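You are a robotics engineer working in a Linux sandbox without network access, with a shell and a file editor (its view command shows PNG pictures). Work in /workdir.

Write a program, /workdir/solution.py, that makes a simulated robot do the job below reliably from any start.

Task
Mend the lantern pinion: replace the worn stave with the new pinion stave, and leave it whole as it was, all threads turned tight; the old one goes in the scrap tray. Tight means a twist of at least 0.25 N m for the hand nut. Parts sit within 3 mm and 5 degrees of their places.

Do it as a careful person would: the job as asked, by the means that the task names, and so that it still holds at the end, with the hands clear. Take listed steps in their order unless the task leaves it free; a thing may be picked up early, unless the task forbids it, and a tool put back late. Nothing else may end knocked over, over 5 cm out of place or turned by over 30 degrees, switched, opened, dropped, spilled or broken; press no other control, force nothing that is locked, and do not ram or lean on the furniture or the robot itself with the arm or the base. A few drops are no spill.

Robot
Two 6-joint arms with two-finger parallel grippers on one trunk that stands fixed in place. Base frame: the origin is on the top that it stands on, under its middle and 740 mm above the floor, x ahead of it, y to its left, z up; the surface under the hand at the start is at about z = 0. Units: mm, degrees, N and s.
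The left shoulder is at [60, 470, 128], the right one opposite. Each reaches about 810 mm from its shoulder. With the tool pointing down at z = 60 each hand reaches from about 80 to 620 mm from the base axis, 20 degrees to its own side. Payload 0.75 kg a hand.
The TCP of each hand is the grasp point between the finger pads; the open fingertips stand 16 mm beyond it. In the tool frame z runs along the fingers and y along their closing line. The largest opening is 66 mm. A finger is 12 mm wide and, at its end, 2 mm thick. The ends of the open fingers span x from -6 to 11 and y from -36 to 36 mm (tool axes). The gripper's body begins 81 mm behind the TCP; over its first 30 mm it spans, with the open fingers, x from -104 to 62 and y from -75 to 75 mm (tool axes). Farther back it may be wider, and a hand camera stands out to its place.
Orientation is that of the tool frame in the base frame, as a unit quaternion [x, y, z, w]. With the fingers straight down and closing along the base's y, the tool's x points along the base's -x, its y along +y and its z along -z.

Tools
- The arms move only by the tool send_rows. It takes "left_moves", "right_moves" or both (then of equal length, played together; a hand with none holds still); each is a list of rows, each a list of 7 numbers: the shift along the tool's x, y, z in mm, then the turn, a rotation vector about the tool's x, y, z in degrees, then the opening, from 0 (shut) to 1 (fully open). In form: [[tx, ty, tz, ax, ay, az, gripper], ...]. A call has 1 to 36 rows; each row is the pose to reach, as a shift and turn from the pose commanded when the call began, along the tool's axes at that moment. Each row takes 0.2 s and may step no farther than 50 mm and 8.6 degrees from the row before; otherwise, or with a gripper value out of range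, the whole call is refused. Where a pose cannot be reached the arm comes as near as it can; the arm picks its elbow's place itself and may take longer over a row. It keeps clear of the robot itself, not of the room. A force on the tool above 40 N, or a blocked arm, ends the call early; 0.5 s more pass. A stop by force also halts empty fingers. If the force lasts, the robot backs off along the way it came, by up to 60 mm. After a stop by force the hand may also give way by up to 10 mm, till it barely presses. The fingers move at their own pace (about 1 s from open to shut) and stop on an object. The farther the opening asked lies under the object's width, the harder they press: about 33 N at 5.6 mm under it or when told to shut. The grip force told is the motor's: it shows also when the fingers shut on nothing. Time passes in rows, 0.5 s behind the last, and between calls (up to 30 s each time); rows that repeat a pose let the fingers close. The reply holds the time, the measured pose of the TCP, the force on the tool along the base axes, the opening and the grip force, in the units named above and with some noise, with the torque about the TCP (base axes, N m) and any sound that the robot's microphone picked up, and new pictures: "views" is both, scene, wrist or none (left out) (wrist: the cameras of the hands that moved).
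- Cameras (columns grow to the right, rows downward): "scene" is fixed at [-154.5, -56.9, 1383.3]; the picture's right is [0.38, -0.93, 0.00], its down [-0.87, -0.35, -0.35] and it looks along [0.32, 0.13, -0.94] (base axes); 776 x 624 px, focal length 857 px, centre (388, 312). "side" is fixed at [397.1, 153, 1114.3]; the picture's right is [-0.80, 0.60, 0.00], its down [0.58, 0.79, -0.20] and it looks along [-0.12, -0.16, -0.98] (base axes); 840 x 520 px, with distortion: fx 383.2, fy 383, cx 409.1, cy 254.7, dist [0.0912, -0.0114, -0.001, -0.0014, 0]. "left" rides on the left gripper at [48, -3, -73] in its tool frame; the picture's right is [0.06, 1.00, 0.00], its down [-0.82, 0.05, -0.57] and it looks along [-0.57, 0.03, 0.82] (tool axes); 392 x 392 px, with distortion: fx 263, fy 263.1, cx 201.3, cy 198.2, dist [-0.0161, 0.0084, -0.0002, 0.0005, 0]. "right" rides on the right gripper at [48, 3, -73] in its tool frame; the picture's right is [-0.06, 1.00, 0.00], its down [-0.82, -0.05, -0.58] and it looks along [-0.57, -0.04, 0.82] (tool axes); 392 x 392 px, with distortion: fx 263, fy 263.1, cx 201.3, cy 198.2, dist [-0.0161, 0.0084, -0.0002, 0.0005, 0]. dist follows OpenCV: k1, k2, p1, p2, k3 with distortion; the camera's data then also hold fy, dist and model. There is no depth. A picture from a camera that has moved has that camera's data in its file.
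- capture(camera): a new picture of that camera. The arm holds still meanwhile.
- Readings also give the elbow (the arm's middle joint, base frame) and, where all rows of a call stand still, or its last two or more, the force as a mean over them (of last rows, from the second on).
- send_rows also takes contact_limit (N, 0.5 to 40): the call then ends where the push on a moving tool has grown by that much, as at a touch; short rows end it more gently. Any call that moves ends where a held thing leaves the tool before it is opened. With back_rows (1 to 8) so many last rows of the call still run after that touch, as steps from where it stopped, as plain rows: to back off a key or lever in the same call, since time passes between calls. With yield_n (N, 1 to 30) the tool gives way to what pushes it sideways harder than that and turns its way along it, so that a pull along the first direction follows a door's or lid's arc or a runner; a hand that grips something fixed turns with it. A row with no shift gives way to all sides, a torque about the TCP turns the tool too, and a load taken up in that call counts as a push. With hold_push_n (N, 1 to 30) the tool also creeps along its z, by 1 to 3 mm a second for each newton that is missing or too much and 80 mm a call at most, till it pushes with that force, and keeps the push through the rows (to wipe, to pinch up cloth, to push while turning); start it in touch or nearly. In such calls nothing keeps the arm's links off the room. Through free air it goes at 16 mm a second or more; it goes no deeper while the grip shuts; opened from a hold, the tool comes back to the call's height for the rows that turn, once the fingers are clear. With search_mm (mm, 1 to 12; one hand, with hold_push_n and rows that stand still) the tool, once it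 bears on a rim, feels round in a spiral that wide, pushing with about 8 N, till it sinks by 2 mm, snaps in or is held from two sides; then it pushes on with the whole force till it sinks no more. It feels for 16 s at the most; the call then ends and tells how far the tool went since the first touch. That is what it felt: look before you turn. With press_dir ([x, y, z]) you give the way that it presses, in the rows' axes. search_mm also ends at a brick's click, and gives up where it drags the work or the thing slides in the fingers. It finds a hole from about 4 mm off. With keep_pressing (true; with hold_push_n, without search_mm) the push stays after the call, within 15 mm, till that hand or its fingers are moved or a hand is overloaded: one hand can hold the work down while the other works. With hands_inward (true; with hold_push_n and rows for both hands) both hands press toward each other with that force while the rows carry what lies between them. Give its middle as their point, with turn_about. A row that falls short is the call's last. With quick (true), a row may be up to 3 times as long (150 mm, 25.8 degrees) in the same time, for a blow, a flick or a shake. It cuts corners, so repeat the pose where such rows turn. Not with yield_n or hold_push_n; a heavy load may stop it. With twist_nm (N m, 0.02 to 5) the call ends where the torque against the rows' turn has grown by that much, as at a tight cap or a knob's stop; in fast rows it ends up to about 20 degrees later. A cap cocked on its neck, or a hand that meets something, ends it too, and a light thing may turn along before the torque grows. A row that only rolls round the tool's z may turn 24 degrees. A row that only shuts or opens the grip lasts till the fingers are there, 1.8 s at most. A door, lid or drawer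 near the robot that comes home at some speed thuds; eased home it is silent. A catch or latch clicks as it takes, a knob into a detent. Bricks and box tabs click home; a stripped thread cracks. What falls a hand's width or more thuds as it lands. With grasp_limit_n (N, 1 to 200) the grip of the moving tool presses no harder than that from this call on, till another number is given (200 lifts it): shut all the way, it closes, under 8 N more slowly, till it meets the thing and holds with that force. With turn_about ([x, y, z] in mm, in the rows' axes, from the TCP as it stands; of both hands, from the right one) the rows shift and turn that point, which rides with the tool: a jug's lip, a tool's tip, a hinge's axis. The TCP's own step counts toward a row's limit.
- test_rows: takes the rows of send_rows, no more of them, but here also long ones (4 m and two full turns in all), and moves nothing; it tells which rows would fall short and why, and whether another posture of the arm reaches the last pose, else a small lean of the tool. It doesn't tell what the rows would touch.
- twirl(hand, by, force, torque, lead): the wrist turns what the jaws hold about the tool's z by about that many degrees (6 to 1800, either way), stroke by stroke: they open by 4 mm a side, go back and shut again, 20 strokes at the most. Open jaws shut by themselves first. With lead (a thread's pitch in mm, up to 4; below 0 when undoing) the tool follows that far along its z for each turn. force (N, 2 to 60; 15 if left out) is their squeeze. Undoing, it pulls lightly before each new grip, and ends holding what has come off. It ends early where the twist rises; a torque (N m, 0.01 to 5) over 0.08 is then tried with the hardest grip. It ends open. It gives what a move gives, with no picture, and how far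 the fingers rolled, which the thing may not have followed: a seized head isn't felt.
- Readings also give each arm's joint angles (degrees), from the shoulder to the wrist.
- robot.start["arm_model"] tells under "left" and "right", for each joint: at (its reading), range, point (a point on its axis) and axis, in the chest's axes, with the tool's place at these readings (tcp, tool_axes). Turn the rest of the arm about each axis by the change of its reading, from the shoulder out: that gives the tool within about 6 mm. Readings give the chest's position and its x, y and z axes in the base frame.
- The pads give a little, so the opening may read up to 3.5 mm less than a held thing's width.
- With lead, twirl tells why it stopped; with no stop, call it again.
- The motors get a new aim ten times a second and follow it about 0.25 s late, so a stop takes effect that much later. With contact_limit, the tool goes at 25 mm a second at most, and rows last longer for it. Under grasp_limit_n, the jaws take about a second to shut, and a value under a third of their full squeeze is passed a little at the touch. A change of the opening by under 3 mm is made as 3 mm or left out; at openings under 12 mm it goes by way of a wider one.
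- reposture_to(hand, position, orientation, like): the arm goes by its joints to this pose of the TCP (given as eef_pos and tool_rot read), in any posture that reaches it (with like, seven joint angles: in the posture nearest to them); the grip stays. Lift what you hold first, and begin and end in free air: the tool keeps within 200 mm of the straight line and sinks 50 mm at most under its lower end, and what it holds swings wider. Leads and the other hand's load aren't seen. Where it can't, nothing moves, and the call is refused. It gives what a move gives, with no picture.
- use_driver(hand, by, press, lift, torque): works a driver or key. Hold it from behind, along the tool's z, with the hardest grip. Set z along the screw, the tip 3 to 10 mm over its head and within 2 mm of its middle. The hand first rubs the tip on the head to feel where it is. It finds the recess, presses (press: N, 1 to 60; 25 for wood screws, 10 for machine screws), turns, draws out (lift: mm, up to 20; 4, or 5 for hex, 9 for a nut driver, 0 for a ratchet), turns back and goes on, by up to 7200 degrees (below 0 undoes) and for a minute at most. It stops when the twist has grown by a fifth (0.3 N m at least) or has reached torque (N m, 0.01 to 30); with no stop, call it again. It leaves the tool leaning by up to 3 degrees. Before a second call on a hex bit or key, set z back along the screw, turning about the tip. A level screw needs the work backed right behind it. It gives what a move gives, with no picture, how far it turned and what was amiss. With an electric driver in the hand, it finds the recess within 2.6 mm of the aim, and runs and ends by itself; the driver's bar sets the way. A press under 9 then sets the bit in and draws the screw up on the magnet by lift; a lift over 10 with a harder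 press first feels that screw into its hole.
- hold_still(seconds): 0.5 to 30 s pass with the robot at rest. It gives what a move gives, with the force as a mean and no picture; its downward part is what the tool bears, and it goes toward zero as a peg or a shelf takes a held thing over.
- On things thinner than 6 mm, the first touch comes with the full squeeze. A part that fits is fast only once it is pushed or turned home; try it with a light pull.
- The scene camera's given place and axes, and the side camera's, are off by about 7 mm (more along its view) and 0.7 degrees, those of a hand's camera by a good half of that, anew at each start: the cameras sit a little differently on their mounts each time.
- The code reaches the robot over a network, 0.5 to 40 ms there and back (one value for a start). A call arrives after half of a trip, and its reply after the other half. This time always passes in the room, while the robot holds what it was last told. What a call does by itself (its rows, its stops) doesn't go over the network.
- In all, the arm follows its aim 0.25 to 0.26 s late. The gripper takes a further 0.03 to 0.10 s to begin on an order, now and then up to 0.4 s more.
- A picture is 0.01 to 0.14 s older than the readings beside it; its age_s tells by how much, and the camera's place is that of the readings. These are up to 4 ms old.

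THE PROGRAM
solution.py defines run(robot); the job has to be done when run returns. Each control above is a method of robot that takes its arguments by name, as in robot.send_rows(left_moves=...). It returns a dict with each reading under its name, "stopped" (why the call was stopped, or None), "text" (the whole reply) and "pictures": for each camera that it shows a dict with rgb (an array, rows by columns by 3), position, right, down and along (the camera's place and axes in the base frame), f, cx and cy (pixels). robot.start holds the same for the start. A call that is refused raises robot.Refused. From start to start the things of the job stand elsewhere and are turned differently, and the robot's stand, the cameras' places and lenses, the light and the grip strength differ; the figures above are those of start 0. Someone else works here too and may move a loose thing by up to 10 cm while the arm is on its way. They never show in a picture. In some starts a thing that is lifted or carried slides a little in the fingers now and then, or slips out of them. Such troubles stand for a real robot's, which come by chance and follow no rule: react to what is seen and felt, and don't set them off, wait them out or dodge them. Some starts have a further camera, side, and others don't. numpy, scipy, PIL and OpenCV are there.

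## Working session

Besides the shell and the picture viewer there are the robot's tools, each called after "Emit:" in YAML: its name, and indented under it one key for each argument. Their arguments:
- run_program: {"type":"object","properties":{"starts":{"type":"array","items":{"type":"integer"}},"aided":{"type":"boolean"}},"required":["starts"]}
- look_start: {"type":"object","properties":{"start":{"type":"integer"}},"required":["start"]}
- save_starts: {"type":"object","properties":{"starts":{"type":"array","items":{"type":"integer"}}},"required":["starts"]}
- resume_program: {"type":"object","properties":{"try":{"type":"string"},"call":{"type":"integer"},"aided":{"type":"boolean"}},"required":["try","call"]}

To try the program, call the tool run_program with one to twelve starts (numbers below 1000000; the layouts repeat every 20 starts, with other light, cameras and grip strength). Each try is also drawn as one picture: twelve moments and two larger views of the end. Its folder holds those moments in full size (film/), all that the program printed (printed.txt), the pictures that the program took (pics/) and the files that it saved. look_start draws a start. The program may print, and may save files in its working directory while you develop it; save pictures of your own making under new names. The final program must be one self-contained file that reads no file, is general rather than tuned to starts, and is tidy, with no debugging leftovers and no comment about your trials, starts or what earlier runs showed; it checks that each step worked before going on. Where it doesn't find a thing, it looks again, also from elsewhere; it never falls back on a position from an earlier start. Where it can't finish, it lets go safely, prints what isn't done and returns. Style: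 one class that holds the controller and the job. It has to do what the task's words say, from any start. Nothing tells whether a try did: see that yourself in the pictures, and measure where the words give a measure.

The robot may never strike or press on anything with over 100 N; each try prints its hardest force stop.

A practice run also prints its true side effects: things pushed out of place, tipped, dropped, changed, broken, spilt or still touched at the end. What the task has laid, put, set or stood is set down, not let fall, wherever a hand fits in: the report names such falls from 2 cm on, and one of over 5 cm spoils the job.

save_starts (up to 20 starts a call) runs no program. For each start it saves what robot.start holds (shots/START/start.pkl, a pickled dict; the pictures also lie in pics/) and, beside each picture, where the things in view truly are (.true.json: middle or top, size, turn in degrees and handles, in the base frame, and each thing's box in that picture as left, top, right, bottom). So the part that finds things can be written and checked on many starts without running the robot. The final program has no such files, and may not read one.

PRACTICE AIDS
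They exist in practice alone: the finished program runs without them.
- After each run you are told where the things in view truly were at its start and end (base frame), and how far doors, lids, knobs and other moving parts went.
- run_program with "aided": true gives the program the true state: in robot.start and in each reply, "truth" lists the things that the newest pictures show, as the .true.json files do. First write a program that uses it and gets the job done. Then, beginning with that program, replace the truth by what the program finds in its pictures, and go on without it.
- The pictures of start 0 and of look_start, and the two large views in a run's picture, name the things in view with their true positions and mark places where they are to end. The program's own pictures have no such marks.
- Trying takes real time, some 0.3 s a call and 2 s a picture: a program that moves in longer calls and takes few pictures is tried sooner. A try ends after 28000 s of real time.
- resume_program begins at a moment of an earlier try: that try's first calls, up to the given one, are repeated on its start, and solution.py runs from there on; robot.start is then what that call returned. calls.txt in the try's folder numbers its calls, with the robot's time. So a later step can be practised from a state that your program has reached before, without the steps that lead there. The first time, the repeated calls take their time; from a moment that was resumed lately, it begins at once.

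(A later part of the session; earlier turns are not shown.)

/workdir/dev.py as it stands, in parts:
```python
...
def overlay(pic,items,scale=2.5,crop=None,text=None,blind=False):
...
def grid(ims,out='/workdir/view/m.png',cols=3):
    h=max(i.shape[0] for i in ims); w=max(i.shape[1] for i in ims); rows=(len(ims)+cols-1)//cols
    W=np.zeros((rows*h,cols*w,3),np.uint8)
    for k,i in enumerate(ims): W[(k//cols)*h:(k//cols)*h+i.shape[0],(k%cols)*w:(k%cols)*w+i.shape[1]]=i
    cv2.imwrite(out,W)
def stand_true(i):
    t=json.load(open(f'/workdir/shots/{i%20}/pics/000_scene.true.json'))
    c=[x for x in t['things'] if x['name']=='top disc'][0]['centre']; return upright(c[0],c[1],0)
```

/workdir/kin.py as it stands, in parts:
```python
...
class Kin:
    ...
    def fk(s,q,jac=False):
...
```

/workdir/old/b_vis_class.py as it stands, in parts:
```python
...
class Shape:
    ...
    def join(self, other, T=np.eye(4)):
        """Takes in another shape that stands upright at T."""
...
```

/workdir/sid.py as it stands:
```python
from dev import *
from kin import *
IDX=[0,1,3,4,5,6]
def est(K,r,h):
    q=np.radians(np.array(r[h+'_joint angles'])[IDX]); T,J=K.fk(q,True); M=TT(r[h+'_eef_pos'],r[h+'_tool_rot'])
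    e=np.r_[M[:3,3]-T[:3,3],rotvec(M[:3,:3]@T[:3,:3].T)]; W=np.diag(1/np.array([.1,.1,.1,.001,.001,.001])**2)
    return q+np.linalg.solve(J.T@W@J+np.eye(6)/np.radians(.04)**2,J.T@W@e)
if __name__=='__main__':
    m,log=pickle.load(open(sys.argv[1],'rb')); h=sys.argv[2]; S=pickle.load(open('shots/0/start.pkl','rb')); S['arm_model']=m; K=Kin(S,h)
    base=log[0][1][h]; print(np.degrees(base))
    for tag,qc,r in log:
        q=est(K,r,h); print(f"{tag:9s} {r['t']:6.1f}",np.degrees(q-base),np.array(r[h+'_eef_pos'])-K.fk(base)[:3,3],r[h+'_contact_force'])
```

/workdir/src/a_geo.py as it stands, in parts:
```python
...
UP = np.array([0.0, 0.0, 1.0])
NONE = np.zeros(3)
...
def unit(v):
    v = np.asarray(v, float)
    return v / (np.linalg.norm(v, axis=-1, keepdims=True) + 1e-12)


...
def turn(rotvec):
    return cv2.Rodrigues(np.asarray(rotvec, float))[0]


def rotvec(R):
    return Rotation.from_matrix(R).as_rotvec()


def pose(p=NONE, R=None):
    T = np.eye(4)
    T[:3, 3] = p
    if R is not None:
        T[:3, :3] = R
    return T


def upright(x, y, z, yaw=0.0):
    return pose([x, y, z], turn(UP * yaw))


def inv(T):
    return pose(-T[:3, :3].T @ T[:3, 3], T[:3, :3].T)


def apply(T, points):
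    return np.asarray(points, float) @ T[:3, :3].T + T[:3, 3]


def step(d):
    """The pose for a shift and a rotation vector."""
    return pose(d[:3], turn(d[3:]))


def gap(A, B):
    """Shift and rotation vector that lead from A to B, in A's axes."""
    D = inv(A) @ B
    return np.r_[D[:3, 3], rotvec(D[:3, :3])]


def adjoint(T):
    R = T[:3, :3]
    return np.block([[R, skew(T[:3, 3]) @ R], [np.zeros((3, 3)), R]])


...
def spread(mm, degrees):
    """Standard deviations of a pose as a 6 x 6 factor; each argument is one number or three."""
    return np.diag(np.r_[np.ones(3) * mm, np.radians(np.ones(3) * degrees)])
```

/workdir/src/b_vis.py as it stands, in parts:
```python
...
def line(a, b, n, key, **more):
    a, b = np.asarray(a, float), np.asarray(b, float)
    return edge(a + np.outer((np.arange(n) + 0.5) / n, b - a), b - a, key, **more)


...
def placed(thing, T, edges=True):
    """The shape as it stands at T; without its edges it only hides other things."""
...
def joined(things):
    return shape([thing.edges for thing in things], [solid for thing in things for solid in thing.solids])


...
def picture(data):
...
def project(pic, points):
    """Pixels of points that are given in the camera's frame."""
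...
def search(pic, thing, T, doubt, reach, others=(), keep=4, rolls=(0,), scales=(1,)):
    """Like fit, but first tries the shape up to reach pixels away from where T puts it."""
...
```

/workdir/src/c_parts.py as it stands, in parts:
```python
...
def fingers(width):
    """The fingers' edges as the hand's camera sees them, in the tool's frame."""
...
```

```bash
cd /workdir && cat > chk.py <<'EOF'
from dev import *
from sid import est
from kin import Kin
def TT(p,q): return pose(p,Rotation.from_quat(q).as_matrix())
for i in (0,1,19):
    S,L=pickle.load(open(f'runs/004_start{i}/log.pkl','rb'))
    for h in ('right','left'):
        sg=1 if h=='left' else -1; K=Kin(S,h)
        M=pose([48,-3*sg,-73],Rotation.from_matrix([[0.0597*sg,-0.8166,-0.574],[0.9982,0.0488*sg,0.0345*sg],[0,-0.5752,0.8181]]).as_matrix())
        E=[]
        for hh,p,q,r in L:
            if hh!=h: continue
            pic=picture(r['pictures'][h]); A=pic.eye@inv(M); B=TT(r[h+'_eef_pos'],r[h+'_tool_rot']); C=K.fk(np.radians(np.array(r[h+'_joint angles'])[[0,1,3,4,5,6]]))
            g=gap(B,A); g2=gap(B,C); E.append(np.r_[g[:3],np.degrees(g[3:]),A[:3,3]-B[:3,3],g2[:3],np.degrees(g2[3:])])
        E=np.array(E); print(i,h,'mean',E.mean(0)); print('    std',E.std(0))
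print(E[:20])
EOF
python chk.py
```

```text
0 right mean [-0.3   0.77 -0.37  0.03 -0.    0.01 -0.59  0.73  0.39 -0.03  0.01 -0.09 -0.01 -0.   -0.  ]
    std [0.42 0.28 0.15 0.05 0.06 0.05 0.17 0.14 0.15 0.19 0.22 0.31 0.04 0.07 0.06]
0 left mean [-0.53  0.66 -0.74 -0.05 -0.02  0.04  0.86 -0.08  0.77 -0.1   0.05  0.01 -0.    0.01  0.02]
    std [0.31 0.24 0.14 0.05 0.05 0.03 0.2  0.2  0.15 0.22 0.28 0.27 0.05 0.06 0.05]
1 right mean [ 0.46 -0.79 -0.24  0.01  0.09  0.05  0.4  -0.97  0.23  0.04  0.03  0.09 -0.01  0.02  0.  ]
    std [0.35 0.41 0.15 0.06 0.05 0.03 0.15 0.15 0.14 0.21 0.25 0.29 0.04 0.07 0.06]
1 left mean [ 0.06 -0.14 -0.63  0.08 -0.05  0.04 -0.25  0.02  0.64 -0.05 -0.08  0.06  0.02  0.    0.01]
    std [0.22 0.22 0.12 0.04 0.05 0.04 0.14 0.18 0.12 0.2  0.24 0.27 0.05 0.07 0.06]
19 right mean [ 0.24  0.69 -0.34 -0.03  0.01  0.09 -0.9   0.13  0.33  0.06  0.05 -0.12 -0.01 -0.01  0.03]
    std [0.46 0.37 0.13 0.04 0.04 0.04 0.14 0.21 0.12 0.24 0.23 0.27 0.04 0.05 0.06]
19 left mean [-0.2   0.61 -0.67 -0.    0.03  0.07  0.63  0.27  0.68  0.05  0.04  0.09 -0.    0.01  0.01]
    std [0.28 0.29 0.14 0.05 0.04 0.04 0.22 0.21 0.13 0.19 0.31 0.26 0.05 0.06 0.05]
[[-0.21  0.72 -0.59 -0.   -0.05 -0.02  0.73  0.13  0.59  0.08  0.3   0.34 -0.   -0.   -0.11]
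 [-0.04  0.94 -0.78 -0.01  0.02  0.09  0.85  0.39  0.78 -0.12  0.41  0.13 -0.01  0.01 -0.01]
 [-0.05  1.04 -0.57  0.   -0.    0.06  0.95  0.42  0.57  0.24  0.27  0.33  0.02  0.05 -0.02]
 [ 0.09  0.68 -0.47 -0.06  0.07  0.15  0.57  0.38  0.47  0.13 -0.37 -0.36 -0.05 -0.01  0.09]
 [-0.2   0.74 -0.45 -0.    0.02  0.05  0.75  0.15  0.46 -0.32 -0.07  0.29  0.02 -0.05 -0.02]
 [-0.3   0.3  -0.83 -0.    0.05  0.1   0.4  -0.13  0.83 -0.15 -0.06 -0.32  0.03 -0.05 -0.03]
 [-0.09  0.8  -0.59  0.02  0.02  0.06  0.76  0.25  0.59 -0.01  0.05  0.47  0.06  0.05 -0.02]
 [ 0.15  0.41 -0.58  0.    0.06  0.06  0.31  0.3   0.59  0.24 -0.53  0.22  0.02  0.1  -0.01]
 [ 0.02  0.37 -0.81 -0.07  0.11  0.14  0.32  0.19  0.81 -0.12  0.03 -0.14 -0.03  0.02  0.09]
 [ 0.06  0.42 -0.72 -0.05  0.1   0.06  0.35  0.24  0.72  0.19 -0.    0.   -0.02  0.11  0.03]
 [ 0.17  0.98 -0.47 -0.01 -0.01  0.09  0.8   0.59  0.48  0.    0.06  0.27 -0.06 -0.06  0.01]
 [-0.13  0.48 -0.84  0.06 -0.02  0.14  0.48  0.1   0.84  0.22 -0.25 -0.09  0.02 -0.01  0.06]
 [-0.65  0.66 -0.76 -0.07  0.03  0.1   0.83  0.42  0.76 -0.1   0.44 -0.09 -0.12  0.02  0.03]
 [-0.93 -0.15 -0.52  0.02  0.04  0.08  0.89  0.29  0.52 -0.12 -0.08  0.49 -0.06  0.06  0.02]
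 [-0.82  0.46 -0.72 -0.01  0.02  0.11  0.93  0.16  0.72  0.1  -0.4   0.08  0.02  0.04  0.1 ]
 [ 0.04  0.25 -0.9  -0.01  0.05  0.02  0.26 -0.06  0.9  -0.23 -0.47 -0.39 -0.02 -0.01 -0.01]
 [ 0.22 -0.   -0.51  0.01  0.06  0.12  0.2   0.1   0.51  0.21  0.13  0.09  0.03  0.02 -0.03]
 [ 0.22  0.2  -0.92 -0.   -0.01  0.08  0.27  0.12  0.92  0.29  0.18 -0.43 -0.03 -0.04  0.01]
 [-0.28  0.87 -0.7   0.04  0.02  0.    0.86  0.24  0.73 -0.37  0.77 -0.19 -0.03 -0.09 -0.07]
 [-0.12  0.74 -0.59  0.06  0.05  0.08  0.61  0.18  0.71  0.03 -0.38  0.29  0.06  0.11  0.07]]
```

```bash
cd /workdir && cat > src/d_arm.py <<'EOF'
# ---------------------------------------------------------------- an arm's geometry

JOINTS = [0, 1, 3, 4, 5, 6]
# What is unknown of an arm: joint offsets, joint sag, place of its foot, seat of its camera.
ARM_DOUBT = np.r_[np.radians([3.5] * 6), np.radians([1.5] * 6), 15, 15, 2, [4.5] * 3, np.radians([0.4] * 3)]
ARM_REST = np.r_[0.5, 0.5, 0.5, np.radians([0.15] * 3)]
SIGHT_FLOOR = np.r_[0.15, 0.15, 0.2, np.radians([0.08] * 3)]


def reading(reply, hand):
    return pose(reply[hand + "_eef_pos"], Rotation.from_quat(reply[hand + "_tool_rot"]).as_matrix())


def new_arm(start, hand):
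    told = start["arm_model"][hand]
    chest = pose(start["chest position"], Rotation.from_matrix(np.array(start["chest axes"]).T).as_matrix())
    mount = inv(reading(start, hand)) @ picture(start["pictures"][hand]).eye
    return Record(hand=hand, at=np.radians(told["at"])[JOINTS], range=np.radians(told["range"])[JOINTS],
                  points=apply(chest, np.array(told["point"])[JOINTS]),
                  axes=unit(np.array(told["axis"])[JOINTS]) @ chest[:3, :3].T,
                  tool=chest @ pose(told["tcp"], Rotation.from_matrix(np.array(told["tool_axes"]).T).as_matrix()),
                  mount=mount, errors=np.zeros(len(ARM_DOUBT)), errors_cov=np.diag(ARM_DOUBT ** 2),
                  sights=[], finger_sights=[], weights=np.zeros((0, 6)), held=None)


def chain(arm, q):
    """The tool's pose at joint angles q, and the joints' points and axes."""
    T, points, axes = np.eye(4), np.zeros((6, 3)), np.zeros((6, 3))
    for j in range(6):
        points[j], axes[j] = apply(T, arm.points[j]), T[:3, :3] @ arm.axes[j]
        R = turn(arm.axes[j] * (q[j] - arm.at[j]))
        T = T @ pose(arm.points[j] - R @ arm.points[j], R)
    return T @ arm.tool, points, axes


def jacobian(T, points, axes):
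    """Shift and turn of the tool, in its own axes, for a turn of each joint."""
    return np.vstack([(np.cross(axes, T[:3, 3] - points) @ T[:3, :3]).T, (axes @ T[:3, :3]).T])


def model(arm, q):
    """The tool's pose at the read angles q with the errors known so far, and how it changes with them."""
    T, points, axes = chain(arm, q)
    ends = np.vstack([points, T[:3, 3]])
    weight = np.array([axes[j] @ np.cross(UP, ends[j + 1:].mean(0) - points[j]) for j in range(6)]) / 300
    T, points, axes = chain(arm, q + arm.errors[:6] + arm.errors[6:12] * weight)
    J = jacobian(T, points, axes)
    T[:3, 3] += arm.errors[12:15]
    return T, np.c_[J, J * weight, np.vstack([T[:3, :3].T, np.zeros((3, 3))]), np.zeros((6, 6))]


def camera_seat(arm):
    return arm.mount @ step(arm.errors[15:])


def likeness(arm, q):
    """How near the posture q is to that of each sight: 0 to 1."""
    apart = (np.array([sight.q for sight in arm.sights]).reshape(-1, 6) - q) / np.radians([20, 20, 35, 25, 35, 70])
    d = np.sqrt(3) * np.linalg.norm(apart, axis=1)
    return (1 + d) * np.exp(-d)


def true_pose(arm, q):
    return model(arm, q)[0] @ step(likeness(arm, q) @ arm.weights)


def camera_doubt(arm, q):
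    """A 6 x 6 factor of what is unknown of the camera's pose at q, in the tool's axes."""
    J = model(arm, q)[1]
    J[:, 15:] = adjoint(camera_seat(arm))
    return np.linalg.cholesky(J @ arm.errors_cov @ J.T + np.diag((1.5 * ARM_REST) ** 2))


def calibrate(arm):
    """Finds the arm's errors from all sights; what is left over is kept for postures near each sight."""
    n = len(arm.sights)
    near = np.array([likeness(arm, sight.q) for sight in arm.sights]).reshape(n, n)
    for _ in range(3 if n < 4 else 1):
        seat = camera_seat(arm)
        across = adjoint(seat)
        info, pull = np.diag(ARM_DOUBT ** -2.0), -arm.errors / ARM_DOUBT ** 2
        for sight in arm.finger_sights:
            sure = np.linalg.inv(sight.cov)
            info[15:, 15:] += across.T @ sure @ across
            pull[15:] += across.T @ sure @ gap(np.eye(4), sight.eye @ inv(seat))
        J, miss = np.zeros((6 * n, len(ARM_DOUBT))), np.zeros(6 * n)
        noise = np.kron(near, np.diag(ARM_REST ** 2))
        for k, sight in enumerate(arm.sights):
            rows = slice(6 * k, 6 * k + 6)
            T, J[rows] = model(arm, sight.q)
            J[rows, 15:], miss[rows] = across, gap(T, sight.eye @ inv(seat))
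            noise[rows, rows] += sight.cov
        solved = np.linalg.solve(noise, np.c_[J, miss]) if n else np.zeros((0, len(ARM_DOUBT) + 1))
        arm.errors_cov = np.linalg.inv(info + J.T @ solved[:, :-1])
        change = arm.errors_cov @ (pull + J.T @ solved[:, -1])
        arm.errors = arm.errors + change
        arm.weights = (solved[:, -1] - solved[:, :-1] @ change).reshape(n, 6) * ARM_REST ** 2


def sight_of(found, T, tool, eye, q):
    """What a fit of a shape that truly stands at T tells of the camera's pose; tool and eye are as they
    were taken to be."""
    into = adjoint(inv(found.T) @ tool)
    loose = np.diag(np.r_[[20.0] * 3, np.radians([8.0] * 3)] ** -2)
    cov = np.linalg.inv(into.T @ found.info @ into + loose)
    rest = tool @ step(-cov @ into.T @ found.pull) @ inv(tool)
    return Record(q=q, eye=T @ inv(found.T) @ rest @ eye, cov=2 * cov + np.diag(SIGHT_FLOOR ** 2))


def angles_for(arm, goal, q, truly=True):
    """Joint angles near q that bring the tool to goal (truly, or as read), or None if there are none."""
    q = np.array(q)
    weigh = np.r_[1, 1, 1, 200, 200, 200]
    for _ in range(40):
        if truly:
            T, J = model(arm, q)
            T, J = T @ step(likeness(arm, q) @ arm.weights), J[:, :6]
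        else:
            T, points, axes = chain(arm, q)
            J = jacobian(T, points, axes)
        miss, J = gap(T, goal) * weigh, J * weigh[:, None]
        if np.abs(miss).max() < 0.02:
            return q
        change = np.linalg.solve(J.T @ J + 25 * np.eye(6), J.T @ miss)
        q = np.clip(q + change * min(1, 0.5 / np.abs(change).max()), *arm.range.T)
    return None


def read_angles(arm, reply):
    """The joint angles of a reply, sharpened by its pose of the tool."""
    q = np.radians(reply[arm.hand + "_joint angles"])[JOINTS]
    T, points, axes = chain(arm, q)
    weigh = np.r_[[1 / 0.1] * 3, [1 / 0.001] * 3]
    J = jacobian(T, points, axes) * weigh[:, None]
    return q + np.linalg.solve(J.T @ J + np.eye(6) / np.radians(0.06) ** 2, J.T @ (gap(T, reading(reply, arm.hand)) * weigh))


def blind_fingers(pic, tool, width):
    """Marks what the fingers hide of a hand's picture."""
    view = inv(pic.eye) @ tool
    finger = [[-2.4, -0.6, 16.8], [8.8, -0.6, 16.8], [8.8, 2.6, 16.8], [21, 29, -43], [21, 5, -43], [-31, 7, -62], [-31, 40, -62]]
    slide = [[20, 14, -27], [20, 70, -27], [26, 70, -40], [26, 14, -40], [-31, 70, -62], [-31, 14, -62]]
    for side in (1, -1):
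        for corners in (finger, slide):
            pixels = project(pic, apply(view, (np.array(corners) + [0, width / 2, 0]) * [1, side, 1]))
            cv2.fillConvexPoly(pic.blind, cv2.convexHull(np.round(pixels).astype(np.int32)), 1)
EOF
cat > caltest.py <<'EOF'
from dev import *
def assembly(T):
    return joined([STAND,BOARD,placed(DISC,pose(UP*134)),placed(WASHER,pose(UP*168),False),placed(NUT,pose(UP*176),False),placed(CAP,pose(UP*196))]+[placed(STAVE,pose(p),False) for p in list(SOCKETS)+[HOLDER_HOLES[0]]])
ims=[]; ALL=[]
for i in (0,1,19,22):
    S,L=pickle.load(open(f'runs/004_start{i}/log.pkl','rb')); W=pose([4,-6,0])@stand_true(i); A=assembly(W)
    for h in ('right','left'):
        arm=new_arm(S,h); E=[]; t0=time.time()
        pic=picture(S['pictures'][h]); pic.eye=arm.mount
        f=search(pic,fingers(S[h+'_grip_width']),np.eye(4),adjoint(pic.eye)@spread(4,0.4),36,scales=(0.88,0.94,1,1.06,1.12))
        arm.finger_sights.append(sight_of(f,np.eye(4),np.eye(4),pic.eye,None)); calibrate(arm)
        rs=[r for hh,p,q,r in L if hh==h]
        for k,r in enumerate(rs):
            q=read_angles(arm,r); tool=true_pose(arm,q); pic=picture(r['pictures'][h]); pic.eye=tool@camera_seat(arm)
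            blind_fingers(pic,tool,r[h+'_grip_width'])
            if k>=26:
                if i==0 and k in(26,28,29): ims.append(overlay(pic,[(A,W)],1.3,blind=True))
                continue
            D=adjoint(inv(W)@tool)@camera_doubt(arm,q)
            f=search(pic,A,W,D,45,rolls=(-4,0,4),scales=(.94,1,1.06)) if k<1 else search(pic,A,W,D,9) if k<4 else fit(pic,A,W,D)
            s=sight_of(f,W,tool,pic.eye,q); g=gap(tool,s.eye@inv(camera_seat(arm))); E.append(np.r_[g[:3],np.degrees(g[3:]),f.share,f.strain,np.sqrt(np.diag(s.cov))[:3]])
            arm.sights.append(s); calibrate(arm)
        E=np.array(E); ALL.append(E); e=arm.errors; print(i,h,round(time.time()-t0,1),'dq',np.degrees(e[:6]),'sag',np.degrees(e[6:12]),'base',e[12:15],'cam',e[15:18])
        print('   first',E[0,:7],'rms',np.sqrt((E[3:,:6]**2).mean(0)),'share',E[:,6].min().round(2))
print(ALL[0]); grid(ims)
EOF
python caltest.py
```

```text
0 right 2.3 dq [ 0.24 -0.28  0.24 -0.68  0.05  0.67] sag [ 0.    0.01 -0.22 -0.02  0.45 -0.  ] base [ 4.39 -5.12 -1.57] cam [ 0.33  2.31 -0.52]
   first [ 3.95 -7.74 -0.41  0.35 -0.1   0.4   0.92] rms [0.27 0.24 0.32 0.06 0.07 0.06] share 0.81
0 left 2.3 dq [-0.77 -0.08  0.16  2.19  1.22 -1.93] sag [ 0.   -0.22  0.08 -0.47 -0.18 -0.  ] base [10.1  -4.05 -0.88] cam [-1.4  -0.05  7.98]
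   first [-1.65  4.74  0.13  2.09  1.33  1.6   0.91] rms [0.21 0.3  0.34 0.04 0.06 0.04] share 0.78
1 right 2.3 dq [-1.33 -0.55 -0.36  3.71  1.79 -2.33] sag [ 0.    0.09 -0.04 -0.15 -0.08  0.  ] base [ 8.77 -7.82 -2.83] cam [-3.02 -4.   -3.26]
   first [ 9.65 -7.52 -2.15 -3.93  0.82 -1.79  0.96] rms [0.28 0.45 0.32 0.06 0.06 0.09] share 0.84
1 left 2.2 dq [ 1.58  0.65 -0.63 -4.87  1.47 -4.26] sag [ 0.   -0.17  0.31 -0.12 -0.22  0.  ] base [ 7.35 -9.36 -1.97] cam [-0.64  3.43 -7.15]
   first [-8.52  9.87  2.02 -4.74  1.68  5.07  0.9 ] rms [0.21 0.23 0.37 0.05 0.05 0.05] share 0.79
19 right 2.2 dq [-0.92 -0.44  0.56  3.24 -2.77  3.61] sag [ 0.   -0.09 -0.32 -0.06  0.27 -0.  ] base [-4.02 -9.46 -1.5 ] cam [-0.52  0.63 -2.19]
   first [ 3.16  5.02 -0.68 -3.57 -2.94  3.9   0.94] rms [0.25 0.23 0.24 0.07 0.05 0.05] share 0.85
19 left 2.0 dq [ 0.47 -0.56  0.87 -1.15 -2.71  2.73] sag [ 0.   -0.05 -0.32  0.32  0.23 -0.  ] base [-2.53 -6.29 -1.21] cam [ 1.86 -4.35  3.85]
   first [-10.28  -3.56  -0.03  -0.94  -2.7   -2.42   0.93] rms [0.25 0.27 0.26 0.05 0.04 0.04] share 0.8
22 right 2.1 dq [-0.79 -0.55  0.35  2.37  1.05 -1.51] sag [ 0.    0.01 -0.22  0.19  0.22 -0.  ] base [ 8.68 -7.26 -1.88] cam [1.26 2.71 1.35]
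   first [ 8.29 -8.18 -0.9  -2.41  0.78 -1.22  0.95] rms [0.21 0.36 0.35 0.05 0.05 0.06] share 0.82
22 left 1.8 dq [-0.5  -0.02 -0.05  1.58 -0.38 -1.63] sag [ 0.   -0.14 -0.08 -0.29  0.07  0.  ] base [ 2.94 -4.44 -1.72] cam [-3.09 -0.06 -2.  ]
   first [-5.98 -1.38  0.25  1.54 -0.81  1.41  0.92] rms [0.21 0.28 0.2  0.05 0.04 0.06] share 0.8
[[ 3.95 -7.74 -0.41  0.35 -0.1   0.4   0.92  0.36  0.34  0.39  0.39]
 [ 0.39  1.15  0.55  0.01  0.01  0.03  0.88  0.72  0.3   0.33  0.36]
 [-0.45 -0.25 -0.45 -0.02  0.12  0.11  0.87  0.75  0.27  0.29  0.35]
 [-0.05  0.2   0.03 -0.05 -0.   -0.13  0.87  0.55  0.23  0.25  0.32]
 [-0.26 -0.17 -0.07 -0.06  0.01  0.06  0.82  0.44  0.23  0.24  0.33]
 [ 0.1   0.01 -0.07 -0.1   0.02  0.07  0.87  0.48  0.23  0.22  0.33]
 [-0.08 -0.23 -0.02 -0.03  0.04 -0.02  0.86  0.34  0.21  0.21  0.32]
 [-0.14 -0.21 -0.15  0.01 -0.01  0.    0.88  0.35  0.22  0.24  0.32]
 [-0.13  0.49  0.05  0.06 -0.02 -0.04  0.83  0.63  0.25  0.27  0.35]
 [-0.12  0.11 -0.27 -0.01 -0.02 -0.01  0.86  0.36  0.23  0.25  0.33]
 [ 0.08 -0.    0.07  0.05  0.06 -0.05  0.9   0.35  0.23  0.24  0.34]
 [-0.2   0.    0.07 -0.02 -0.03 -0.01  0.85  0.28  0.23  0.25  0.33]
 [ 0.23 -0.49 -0.16 -0.06  0.17 -0.06  0.9   0.89  0.23  0.23  0.33]
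 [ 0.4  -0.09  0.08 -0.11  0.03 -0.01  0.85  0.6   0.29  0.29  0.37]
 [-0.03 -0.17  0.02  0.05  0.01  0.02  0.87  0.3   0.22  0.23  0.32]
 [ 0.51  0.5  -0.12 -0.03 -0.01 -0.01  0.81  0.86  0.25  0.25  0.32]
 [ 0.67 -0.18 -0.1  -0.11 -0.05  0.08  0.83  0.92  0.26  0.28  0.34]
 [ 0.03  0.08  0.01  0.09 -0.04  0.02  0.82  0.4   0.25  0.24  0.32]
 [-0.27  0.03 -0.1   0.01 -0.06 -0.02  0.85  0.35  0.22  0.24  0.33]
 [ 0.21 -0.05 -0.04 -0.01 -0.02 -0.09  0.86  0.44  0.23  0.24  0.34]
 [-0.13  0.13 -0.18  0.08 -0.04 -0.03  0.85  0.46  0.24  0.26  0.34]
 [ 0.68  0.13  0.38  0.05  0.09 -0.03  0.9   0.81  0.23  0.25  0.34]
 [ 0.03  0.46  0.44  0.01 -0.02  0.01  0.88  0.67  0.29  0.37  0.3 ]
 [-0.05  0.35  0.95  0.03 -0.05 -0.01  0.88  1.08  0.31  0.49  0.29]
 [-0.09  0.15  0.9   0.02 -0.22 -0.1   0.84  1.28  0.29  0.4   0.38]
 [ 0.1  -0.01  0.22  0.01  0.03 -0.1   0.93  0.5   0.28  0.3   0.3 ]]
```

View /workdir/view/m.png

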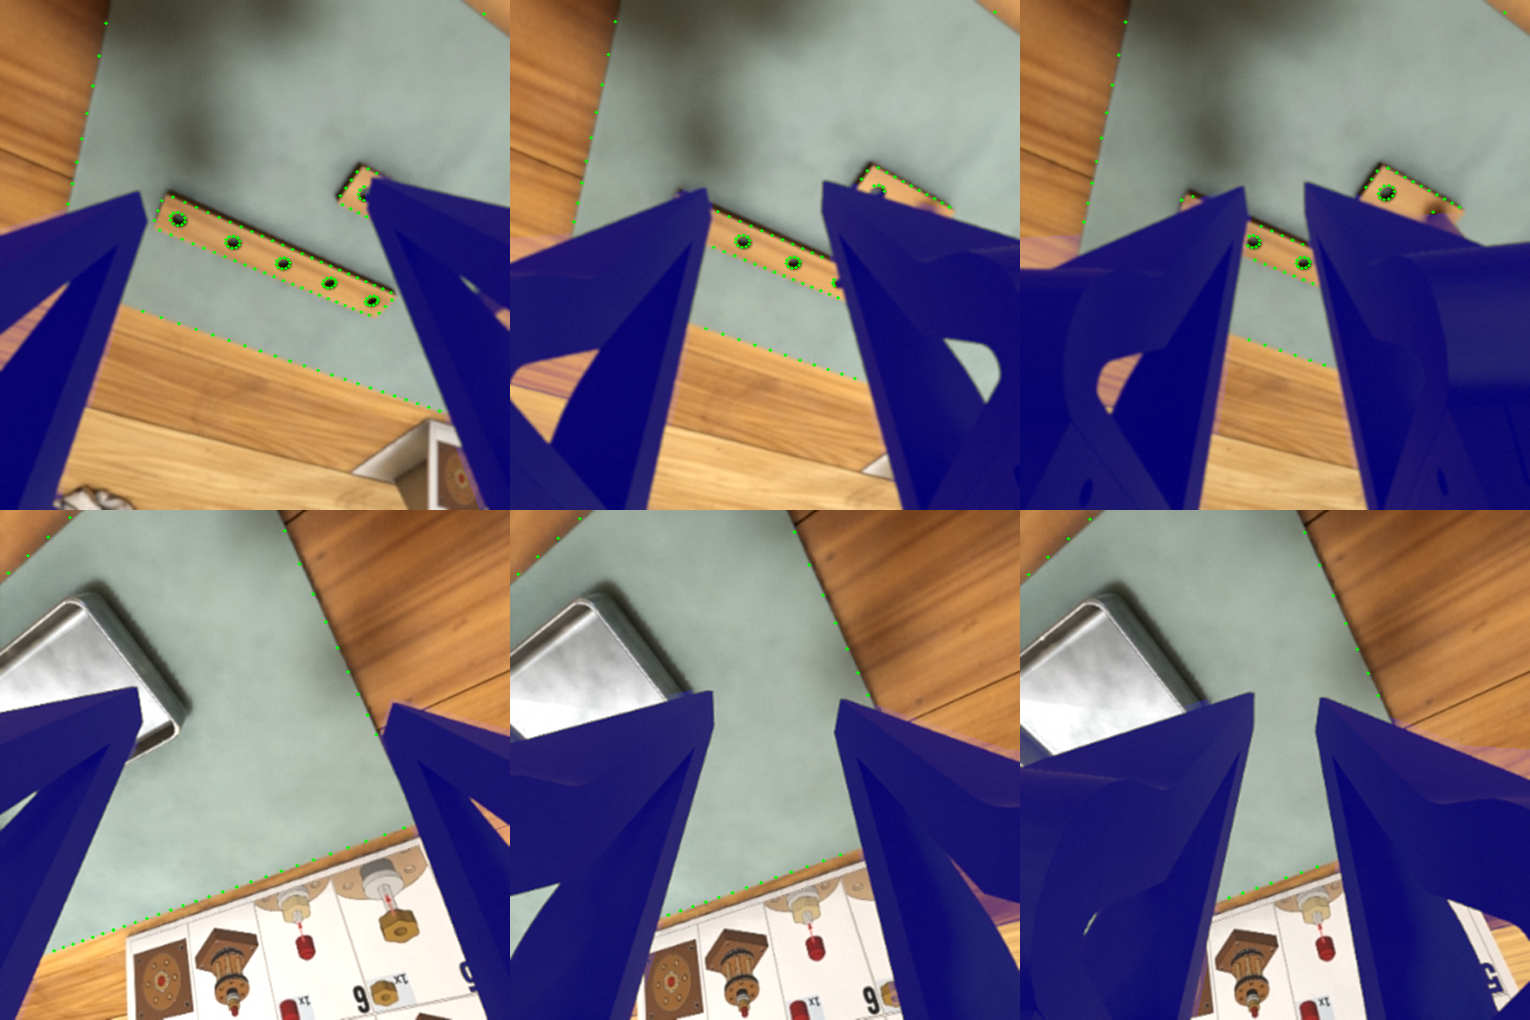

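```bash
cd /workdir && head -12 runs/004_start0/calls.txt | cut -c1-220; ls runs/004_start0 runs/004_start0/pics | head -30; cat > lagfit.py <<'EOF'
from dev import *
X=[]
for i in (0,1,19,22):
    S,L=pickle.load(open(f'runs/004_start{i}/log.pkl','rb'))
    for h in ('right','left'):
        arm=new_arm(S,h); prev=None
        for hh,p,qq,r in L:
            if hh!=h: continue
            q=read_angles(arm,r); qc=angles_for(arm,pose(p,Rotation.from_quat(qq).as_matrix()),q,False)
            if qc is None: continue
            T,points,axes=chain(arm,q); ends=np.vstack([points,T[:3,3]]); w=np.array([axes[j]@np.cross(UP,ends[j+1:].mean(0)-points[j]) for j in range(6)])/300
            if prev is not None: X.append(np.r_[i,h=='left',np.degrees(qc-prev),np.degrees(q-qc),w])
            prev=qc
X=np.array(X)
for j in range(6):
    for sg in (1,-1):
        m=X[:,2+j]*sg>2.5; A=np.c_[np.ones(m.sum()),X[m,14+j]]; c=np.linalg.lstsq(A,X[m,8+j],rcond=None)[0]
        print(j,sg,m.sum(),'mean',X[m,8+j].mean().round(2),'std',X[m,8+j].std().round(2),'fit',c,(X[m,8+j]-A@c).std().round(2),'w',X[m,14+j].min().round(2),X[m,14+j].max().round(2),[X[m&(X[:,0]==i)&(X[:,1]==l),8+j].mean().round(2) for i in (0,1,19,22) for l in(0,1)])
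EOF
python lagfit.py | sed 's/np.float64//g'
```

```text
1 2.6 s send_rows
2 3.9 s send_rows
3 5.2 s send_rows
4 6.5 s send_rows
5 7.6 s send_rows
6 8.8 s send_rows
7 9.9 s send_rows
8 11.0 s send_rows
9 12.1 s send_rows
10 13.4 s send_rows
11 14.6 s send_rows
12 15.7 s send_rows
runs/004_start0:
calls.txt
film
film.png
log.pkl
pics
printed.txt
solution.py

runs/004_start0/pics:
000_left.json
000_left.png
000_right.json
000_right.png
000_scene.json
000_scene.png
000_side.json
000_side.png
002_right.json
002_right.png
003_right.json
003_right.png
005_right.json
005_right.png
006_right.json
006_right.png
007_right.json
007_right.png
008_right.json
008_right.png
0 1 32 mean 0.05 std 0.15 fit [0.05 0.  ] 0.15 w 0.0 0.0 [(-0.09), (0.11), (0.28), (-0.05), (0.08), (-0.1), (-0.02), (0.21)]
0 -1 40 mean 0.28 std 0.32 fit [0.28 0.  ] 0.32 w 0.0 0.0 [(0.06), (0.48), (0.58), (0.31), (0.38), (-0.02), (0.05), (0.4)]
1 1 80 mean -0.23 std 0.38 fit [-1.7   1.19] 0.35 w 0.9 1.39 [(-0.47), (-0.06), (-0.04), (0.08), (0.06), (-0.67), (-0.68), (-0.02)]
1 -1 80 mean 1.65 std 0.67 fit [-0.57  2.08] 0.37 w 0.5 1.35 [(1.14), (1.77), (1.8), (2.14), (2.01), (1.31), (1.02), (2.05)]
2 1 80 mean -0.25 std 0.28 fit [-1.59  1.45] 0.28 w 0.88 1.0 [(-0.35), (0.08), (-0.44), (-0.34), (-0.34), (-0.25), (-0.1), (-0.28)]
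2 -1 88 mean 0.56 std 0.37 fit [-1.79  2.67] 0.37 w 0.83 0.91 [(0.32), (0.83), (0.53), (0.63), (0.46), (0.57), (0.55), (0.59)]
3 1 12 mean -0.66 std 0.36 fit [-0.71 -1.38] 0.36 w -0.06 0.01 [(-0.33), (-0.9), (-1.05), (-0.75), (-1.0), (-0.41), (-0.16), (-0.84)]
3 -1 12 mean -0.3 std 0.26 fit [-0.42  3.03] 0.25 w 0.0 0.06 [(-0.09), (-0.39), (-0.5), (-0.46), (-0.29), (-0.02), (0.09), (-0.55)]
4 1 56 mean -0.19 std 0.24 fit [-0.23 -9.97] 0.24 w -0.02 0.0 [(-0.14), (-0.26), (-0.17), (-0.21), (-0.02), (-0.16), (-0.29), (-0.27)]
4 -1 64 mean 0.22 std 0.22 fit [0.21 0.18] 0.22 w -0.02 0.21 [(0.35), (0.02), (0.33), (0.15), (0.25), (0.18), (0.19), (0.27)]
5 1 48 mean -0.14 std 0.15 fit [   -0.14 -3098.5 ] 0.15 w -0.0 0.0 [(-0.18), (-0.14), (-0.04), (-0.17), (-0.15), (-0.24), (-0.11), (-0.06)]
5 -1 56 mean 0.24 std 0.28 fit [  0.24 170.56] 0.28 w -0.0 0.0 [(0.17), (0.38), (0.26), (0.36), (0.41), (0.07), (0.11), (0.16)]
```

```bash
cd /workdir && python - <<'EOF'
s=open('src/d_arm.py').read()
s=s.replace("ARM_DOUBT = np.r_[np.radians([3.5] * 6), np.radians([1.5] * 6), 15, 15, 2, [4.5] * 3, np.radians([0.4] * 3)]",
"ARM_DOUBT = np.r_[np.radians([2, 1.2, 1.2, 3.5, 3.5, 3.5] + [0.5] * 6), 15, 15, 3, [4.5] * 3, np.radians([0.4] * 3)]")
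s=s.replace("ARM_REST = np.r_[0.5, 0.5, 0.5, np.radians([0.15] * 3)]","ARM_REST = np.r_[0.4, 0.4, 0.5, np.radians([0.1] * 3)]")
s+='''

def tool_at(point, yaw, lean=0.0):
    """The tool pointing down at a point, its camera looking toward yaw, its tip leaning that way."""
    return pose(point, turn(UP * yaw) @ turn([0, np.pi - lean, 0]))
'''
open('src/d_arm.py','w').write(s)
EOF
cat > src/e_job.py <<'EOF'
# ---------------------------------------------------------------- the robot at its job

FULL_OPENING = 66.0
PAD_MIDDLE = 3.0
# How far each joint may rest from its command, and where it does on average.
LAG_LOW, LAG_HIGH = np.radians([[-0.5, -0.7, -1.0, -0.7, -0.7, -0.5], [0.5, 2.5, 1.0, 0.7, 0.7, 0.5]])
LAG_MEAN = np.radians([0, 0.8, 0, 0, 0, 0])


class PinionMender:
    def __init__(self, robot):
        self.robot = robot
        self.arms = {hand: new_arm(robot.start, hand) for hand in ("left", "right")}
        for arm in self.arms.values():
            arm.q = read_angles(arm, robot.start)
            arm.command = reading(robot.start, arm.hand)
            arm.opening = FULL_OPENING
        self.take_in(robot.start)
        self.stand = None
        self.parts = {}

    def note(self, *words):  # DEV
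        pass  # DEV

    def keep(self, name, pic, items):  # DEV
        pass  # DEV

    # ------------------------------------------------------------ talking to the robot

    def call(self, control, **arguments):
        reply = getattr(self.robot, control)(**arguments)
        self.take_in(reply)
        return reply

    def take_in(self, reply):
        self.reply = reply
        for arm in self.arms.values():
            if arm.hand + "_eef_pos" not in reply:
                continue
            arm.q = read_angles(arm, reply)
            arm.width, arm.squeeze = reply[arm.hand + "_grip_width"], reply[arm.hand + "_grip_force"]
            arm.force = np.array(reply[arm.hand + "_contact_force"], float)
            aim = angles_for(arm, arm.command, arm.q - LAG_MEAN, truly=False)
            lag = LAG_MEAN if aim is None else arm.q - aim
            if aim is None or (lag < LAG_LOW).any() or (lag > LAG_HIGH).any():
                arm.command = chain(arm, arm.q - np.clip(lag, LAG_LOW, LAG_HIGH))[0]

    def tool(self, arm):
        return true_pose(arm, arm.q)

    def send(self, arm, commands, opening=None, views="none", **options):
        """Plays a list of commanded poses; tells why it was stopped, if it was."""
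        if opening is not None:
            arm.opening = float(np.clip(opening, 0, FULL_OPENING))
        for first in range(0, len(commands), 36):
            part = commands[first:first + 36]
            rows = [gap(arm.command, T) for T in part]
            rows = [[*map(float, row[:3]), *map(float, np.degrees(row[3:])), arm.opening / FULL_OPENING] for row in rows]
            arm.command = part[-1]
            last = first + 36 >= len(commands)
            reply = self.call("send_rows", **{arm.hand + "_moves": rows}, views=views if last else "none", **options)
            if reply["stopped"]:
                self.note("stopped:", reply["stopped"])
                return reply["stopped"]
        return None

    # ------------------------------------------------------------ moving

    def course(self, arm, goals, pace):
        """Commands that lead through these true poses in straight lines, pace mm for each row."""
        commands, q, here = [], arm.q, arm.command
        for goal in goals:
            ahead = angles_for(arm, goal, q)
            if ahead is None:
                raise Trouble(f"the {arm.hand} hand can't reach {np.round(goal[:3, 3])}")
            there = chain(arm, ahead - LAG_MEAN)[0]
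            swing = np.degrees(np.abs(ahead - q).max() + np.linalg.norm(gap(here, there)[3:])) / 2
            n = int(np.ceil(max(np.linalg.norm(there[:3, 3] - here[:3, 3]) / pace, swing / min(5.0, pace / 3), 1)))
            offset = rotvec(chain(arm, q - LAG_MEAN)[0][:3, :3].T @ here[:3, :3])
            for s in np.arange(1, n + 1) / n:
                R = chain(arm, q + s * (ahead - q) - LAG_MEAN)[0][:3, :3] @ turn(offset * (1 - s))
                commands.append(pose(here[:3, 3] + s * (there[:3, 3] - here[:3, 3]), R))
            q, here = ahead, there
        return commands

    def move(self, arm, goals, opening=None, pace=25.0, look=False):
        commands = self.course(arm, goals, pace)
        stopped = self.send(arm, commands + commands[-1:] * 2, opening, views="wrist" if look else "none")
        return self.look(arm, fresh=False) if look and not stopped else stopped

    def nudged(self, arm, shift, twist=NONE):
        """The command moved on by a shift and a rotation vector that are given in true axes."""
        R = self.tool(arm)[:3, :3]
        return arm.command @ step(np.r_[np.asarray(shift) @ R, np.asarray(twist) @ R])

    def miss(self, arm, goal):
        tool = self.tool(arm)
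        return goal[:3, 3] - tool[:3, 3], rotvec(goal[:3, :3] @ tool[:3, :3].T)

    def steer(self, arm, goal, within=0.6, height=1.5, stride=4.0, rounds=40, **options):
        """Brings the tool to a true pose in small corrected steps, going up or down only while it is on
        line. Tells whether it got there."""
        stuck, last = 0, None
        for _ in range(rounds):
            shift, twist = self.miss(arm, goal)
            aside, askew = np.hypot(*shift[:2]), np.degrees(np.linalg.norm(twist))
            self.note("  steer", shift.round(1), np.degrees(twist).round(1), arm.force)
            if aside < within and abs(shift[2]) < height and askew < 1.0:
                return True
            if last is not None and last[1] and abs(last[0] - shift[2]) < 0.25:
                stuck += last[1]
            elif last is not None and last[1]:
                stuck = 0
            if stuck > 22:
                return False
            rise = np.clip(0.8 * shift[2], -stride, stride) if abs(shift[2]) > 0.5 * height else 0.0
            if aside > 2.5 * within and rise < 0:
                rise = 0.0
            side = np.where(np.abs(shift[:2]) > 0.4 * within, 0.8 * shift[:2], 0)
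            twist = np.where(np.abs(twist) > np.radians(0.55), 0.7 * twist, 0)
            last = shift[2], abs(rise)
            if self.send(arm, [self.nudged(arm, np.r_[np.clip(side, -8, 8), rise], np.clip(twist, -0.06, 0.06))], **options):
                return False
        return False

    def grip(self, arm, opening, views="none", **options):
        return self.send(arm, [arm.command] * 2, opening, views, **options)

    # ------------------------------------------------------------ seeing

    def scenery(self, without=()):
        """What stands where it was built, in the stand's frame, and the solids of all else that is known."""
        back = inv(self.stand)
        known = [part for part in self.parts.values() if part.T is not None and not any(part is p for p in without)]
        fixed = joined([STAND, BOARD] + [placed(part.shape, back @ part.T, part.landmark) for part in known])
        held = [placed(arm.held.shape, self.tool(arm) @ arm.held.in_hand, False) for arm in self.arms.values() if arm.held]
        return fixed, joined(held).solids

    def hand_picture(self, arm, fresh):
        if fresh:
            self.send(arm, [arm.command], views="wrist")
        pic = picture(self.reply["pictures"][arm.hand])
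        self.seat(arm, pic)
        return pic

    def seat(self, arm, pic):
        tool = self.tool(arm)
        pic.eye = tool @ camera_seat(arm)
        pic.blind[:] = 0
        blind_fingers(pic, tool, arm.width)

    def see_fingers(self, arm, data):
        """Learns from the fingers in a hand's picture how its camera is seated."""
        pic = picture(data)
        pic.eye = camera_seat(arm)
        doubt = adjoint(pic.eye) @ np.linalg.cholesky(arm.errors_cov[15:, 15:] + spread(0.3, 0.05) ** 2)
        found = search(pic, fingers(arm.width), np.eye(4), doubt, 36, scales=(0.88, 0.94, 1, 1.06, 1.12))
        self.note("fingers", arm.hand, found.good, found.seen)
        if found.share > 0.7:
            arm.finger_sights.append(sight_of(found, np.eye(4), np.eye(4), pic.eye, None))
            calibrate(arm)

    def look(self, arm, fresh=True):
        """Takes a hand's picture and learns from the stand in it where the hand truly is."""
        pic = self.hand_picture(arm, fresh)
        fixed, held = self.scenery()
        tool = self.tool(arm)
        doubt = adjoint(inv(self.stand) @ tool) @ camera_doubt(arm, arm.q)
        if len(arm.sights) == 0:
            found = search(pic, fixed, self.stand, doubt, 54, held, rolls=(-5, 0, 5), scales=(0.92, 1, 1.08))
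        else:
            found = search(pic, fixed, self.stand, doubt, 12 if len(arm.sights) < 4 else 3, held)
        pic.sure = found.good >= 40 and found.share > 0.6
        if pic.sure:
            arm.sights.append(sight_of(found, self.stand, tool, pic.eye, arm.q))
            calibrate(arm)
            self.seat(arm, pic)
        self.note("look", arm.hand, found.good, found.seen, "moved", gap(tool, self.tool(arm))[:3].round(2), "strain", round(found.strain, 1))
        self.keep("look", pic, [(fixed, self.stand, held)])
        return pic
EOF
cat >> src/a_geo.py <<'EOF'
EOF
sed -i 's/^NONE = np.zeros(3)$/NONE = np.zeros(3)\nTrouble = RuntimeError/' src/a_geo.py
cat > harness.py <<'EOF'
"""dev harness: logging, overlays, checkpoints"""
from dev import *
import traceback
class Dev(PinionMender):
    calls=0; nk=0; logf=None; pics=True
    def note(self,*w):
        with open('log.txt','a') as f: f.write(f"[{self.calls} {self.reply.get('t',0):.0f}s] "+' '.join(str(x) for x in w)+'\n')
    def keep(self,name,pic,items):
        os.makedirs('ov',exist_ok=True); self.nk+=1
        cv2.imwrite(f'ov/{self.calls:04d}_{self.nk:03d}_{name}.jpg',overlay(pic,items,2,text=f'{self.calls} {name}'),[1,92])
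        pickle.dump((dict(rgb=pic.rgb,f=pic.f,centre=pic.centre,dist=pic.dist,eye=pic.eye,blind=pic.blind),
            {k:(p.T,getattr(p,'in_hand',None)) for k,p in self.parts.items()},self.stand,{h:(self.tool(a),a.width) for h,a in self.arms.items()}),open(f'ov/{self.calls:04d}_{self.nk:03d}_{name}.pkl','wb'))
    def call(self,control,**a):
        self.calls+=1
        r=super().call(control,**a)
        if r.get('truth') and r.get('pictures'): self.truth=r['truth']
        if control not in('send_rows','capture','hold_still') or r['stopped'] or 'hold_push_n' in a or 'sound' in r['text']:
            self.note(control,{k:v for k,v in a.items() if 'moves' not in k},' | '.join(l for l in r['text'].split('\n') if not any(x in l for x in('_eef','_tool_rot','joint','elbow','chest','moment'))))
        return r
    def mark(self,name):
        d={k:v for k,v in self.__dict__.items() if k!='robot'}
        pickle.dump(d,open(f'mark_{name}.pkl','wb')); self.note('MARK',name,'call',self.calls); print('MARK',name,self.calls)
    @classmethod
    def load(cls,robot,path):
        s=cls.__new__(cls); s.__dict__.update(pickle.load(open(path,'rb'))); s.robot=robot; s.refresh(); return s
    def refresh(self):
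        for p in self.parts.values(): p.shape=globals()[p.kind]
    def true_of(self,name):
        return [(t['centre'],t.get('yaw'),t.get('tilt')) for t in getattr(self,'truth',[]) if t['name']==name and 'centre' in t]
def repic(d):
    pic=picture(dict(rgb=d['rgb'],f=d['f'][0],fy=d['f'][1],cx=d['centre'][0]+.5,cy=d['centre'][1]+.5,dist=d['dist'],position=d['eye'][:3,3],right=d['eye'][:3,0],down=d['eye'][:3,1],along=d['eye'][:3,2]))
    pic.blind=d['blind']; return pic
EOF
cat > solution.py <<'EOF'
import sys; sys.path.insert(0,'/workdir')
from harness import *
def run(robot):
    s=Dev(robot); S=robot.start
    c=[t for t in S['truth'] if t['name']=='top disc'][0]['centre']; s.stand=W=upright(c[0],c[1],0)
    for name,kind,p,lm in [('disc','DISC',UP*134,True),('washer','WASHER',UP*168,False),('nut','NUT',UP*176,False),('cap','CAP',UP*196,True),('new','STAVE',HOLDER_HOLES[0],False)]+[(f's{k}','STAVE',SOCKETS[k],False) for k in range(6)]:
        s.parts[name]=Record(name=name,kind=kind,shape=globals()[kind],T=W@pose(p),home=W@pose(p),landmark=lm)
    for h,a in s.arms.items(): s.see_fingers(a,S['pictures'][h])
    arm,obs=s.arms['right'],s.arms['left']; C=W[:3,3]
    def head(a): d=C-a.points[1]; return np.arctan2(d[1],d[0]),unit(np.r_[d[:2],0])
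    y,d=head(obs)
    s.move(obs,[tool_at(C-d*230+UP*280,y)],look=True); s.move(obs,[tool_at(C-d*190+UP*200,y,0.5)],look=True); s.move(obs,[tool_at(C-d*140+UP*150,y,0.75)],look=True)
    y,d=head(arm)
    s.move(arm,[tool_at(C-d*130+UP*290,y)],look=True); s.move(arm,[tool_at(C-d*60+UP*270,y+0.7)],look=True); s.move(arm,[tool_at(C-d*30+UP*260,y-0.7)],look=True)
    G=lambda z,x=PAD_MIDDLE: tool_at(C+d*x+UP*z,y)
    s.move(arm,[G(265),G(250)],opening=40,look=True)
    s.note(s.steer(arm,G(238))); s.look(arm)
    s.note(s.steer(arm,G(215))); s.look(arm); s.look(obs)
    s.mark('cap0')
    s.grip(arm,0); s.note('w',arm.width,arm.squeeze,s.miss(arm,G(215))); s.look(arm); s.look(obs)
    s.mark('cap1')
    s.note(s.steer(arm,G(240),within=1.0,stride=3)); s.note('w',arm.width,arm.squeeze); s.look(arm); s.look(obs); s.note(s.true_of('thread cap'))
    s.mark('cap2')
EOF
cat > ov.py <<'EOF'
import sys,glob,cv2,numpy as np
from dev import grid
run=glob.glob(f'/workdir/runs/{sys.argv[1]}*')[0]; fs=sorted(glob.glob(run+'/ov/*.jpg'))
sel=sys.argv[2]; cols=int(sys.argv[3]) if len(sys.argv)>3 else 3; sc=float(sys.argv[4]) if len(sys.argv)>4 else 0.66
if ':' in sel: a,b=sel.split(':'); fs=fs[int(a) if a else None:int(b) if b else None]
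else: fs=[f for k in sel.split(',') for f in fs if f.split('/')[-1].startswith(f'{int(k):04d}_')]
print([f.split('/')[-1] for f in fs]); grid([cv2.resize(cv2.imread(f),None,fx=sc,fy=sc,interpolation=cv2.INTER_AREA) for f in fs],cols=cols)
EOF
```

```text
(no output)
```

Emit:
run_program:
  starts: [0]
  aided: true

```text
start 0: the program ran to its end; ended at 60 s after 53 calls; force stops 0; side effects: pinion cap is still touched; picture: runs/008_start0/film.png
truly, at the start (base frame, mm): pinion stave middle [300.0, -245.0, 55.0], turned -90.0 degrees; pinion stave middle [290.0, -81.0, 104.0], turned -90.0 degrees; pinion stave middle [326.0, -60.0, 104.0], turned -90.0 degrees; pinion stave middle [326.0, -19.0, 104.0], turned -90.0 degrees; pinion stave middle [290.0, 1.0, 104.0], turned -90.0 degrees; pinion stave middle [255.0, -19.0, 104.0], turned -90.0 degrees; top disc middle [290.0, -40.0, 151.0], turned -90.0 degrees; thick washer middle [290.0, -40.0, 172.0], turned -90.0 degrees; hand nut middle [290.0, -40.0, 185.0], turned -90.0 degrees; thread cap middle [290.0, -40.0, 206.0], turned -90.0 degrees; worn stave middle [255.0, -60.0, 104.0], turned -90.0 degrees; scrap tray top [260.0, 230.0, 16.0], turned -90.0 degrees; pinion stand middle [290.0, -40.0, 109.0], turned -90.0 degrees; pinion repair board middle [345.0, -40.0, 12.0], turned -90.0 degrees; scrap tray middle [260.0, 230.0, 28.0], turned -90.0 degrees
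truly, at the end (base frame, mm): pinion stave middle [300.0, -245.0, 55.0], turned -90.0 degrees; pinion stave middle [290.0, -81.0, 104.0], turned -90.0 degrees; pinion stave middle [325.0, -61.0, 104.0], turned -90.0 degrees; pinion stave middle [325.0, -20.0, 104.0], turned -90.0 degrees; pinion stave middle [290.0, 1.0, 104.0], turned -90.0 degrees; pinion stave middle [254.0, -20.0, 104.0], turned -90.0 degrees; top disc middle [290.0, -40.0, 151.0], turned -90.0 degrees; thick washer middle [290.0, -40.0, 172.0], turned -90.0 degrees; hand nut middle [290.0, -40.0, 185.0], turned -90.0 degrees; thread cap middle [290.0, -40.0, 234.0], turned -90.0 degrees; worn stave middle [254.0, -61.0, 104.0], turned -90.0 degrees; scrap tray top [260.0, 230.0, 16.0], turned -90.0 degrees; pinion stand middle [290.0, -40.0, 109.0], turned -90.0 degrees; scrap tray middle [260.0, 230.0, 28.0], turned -90.0 degrees; pinion repair board middle [345.0, -40.0, 12.0], turned -90.0 degrees; pinion leaflet middle [643.0, 222.0, 133.0], turned -90.0 degrees
MARK cap0 28
MARK cap1 31
MARK cap2 53
```

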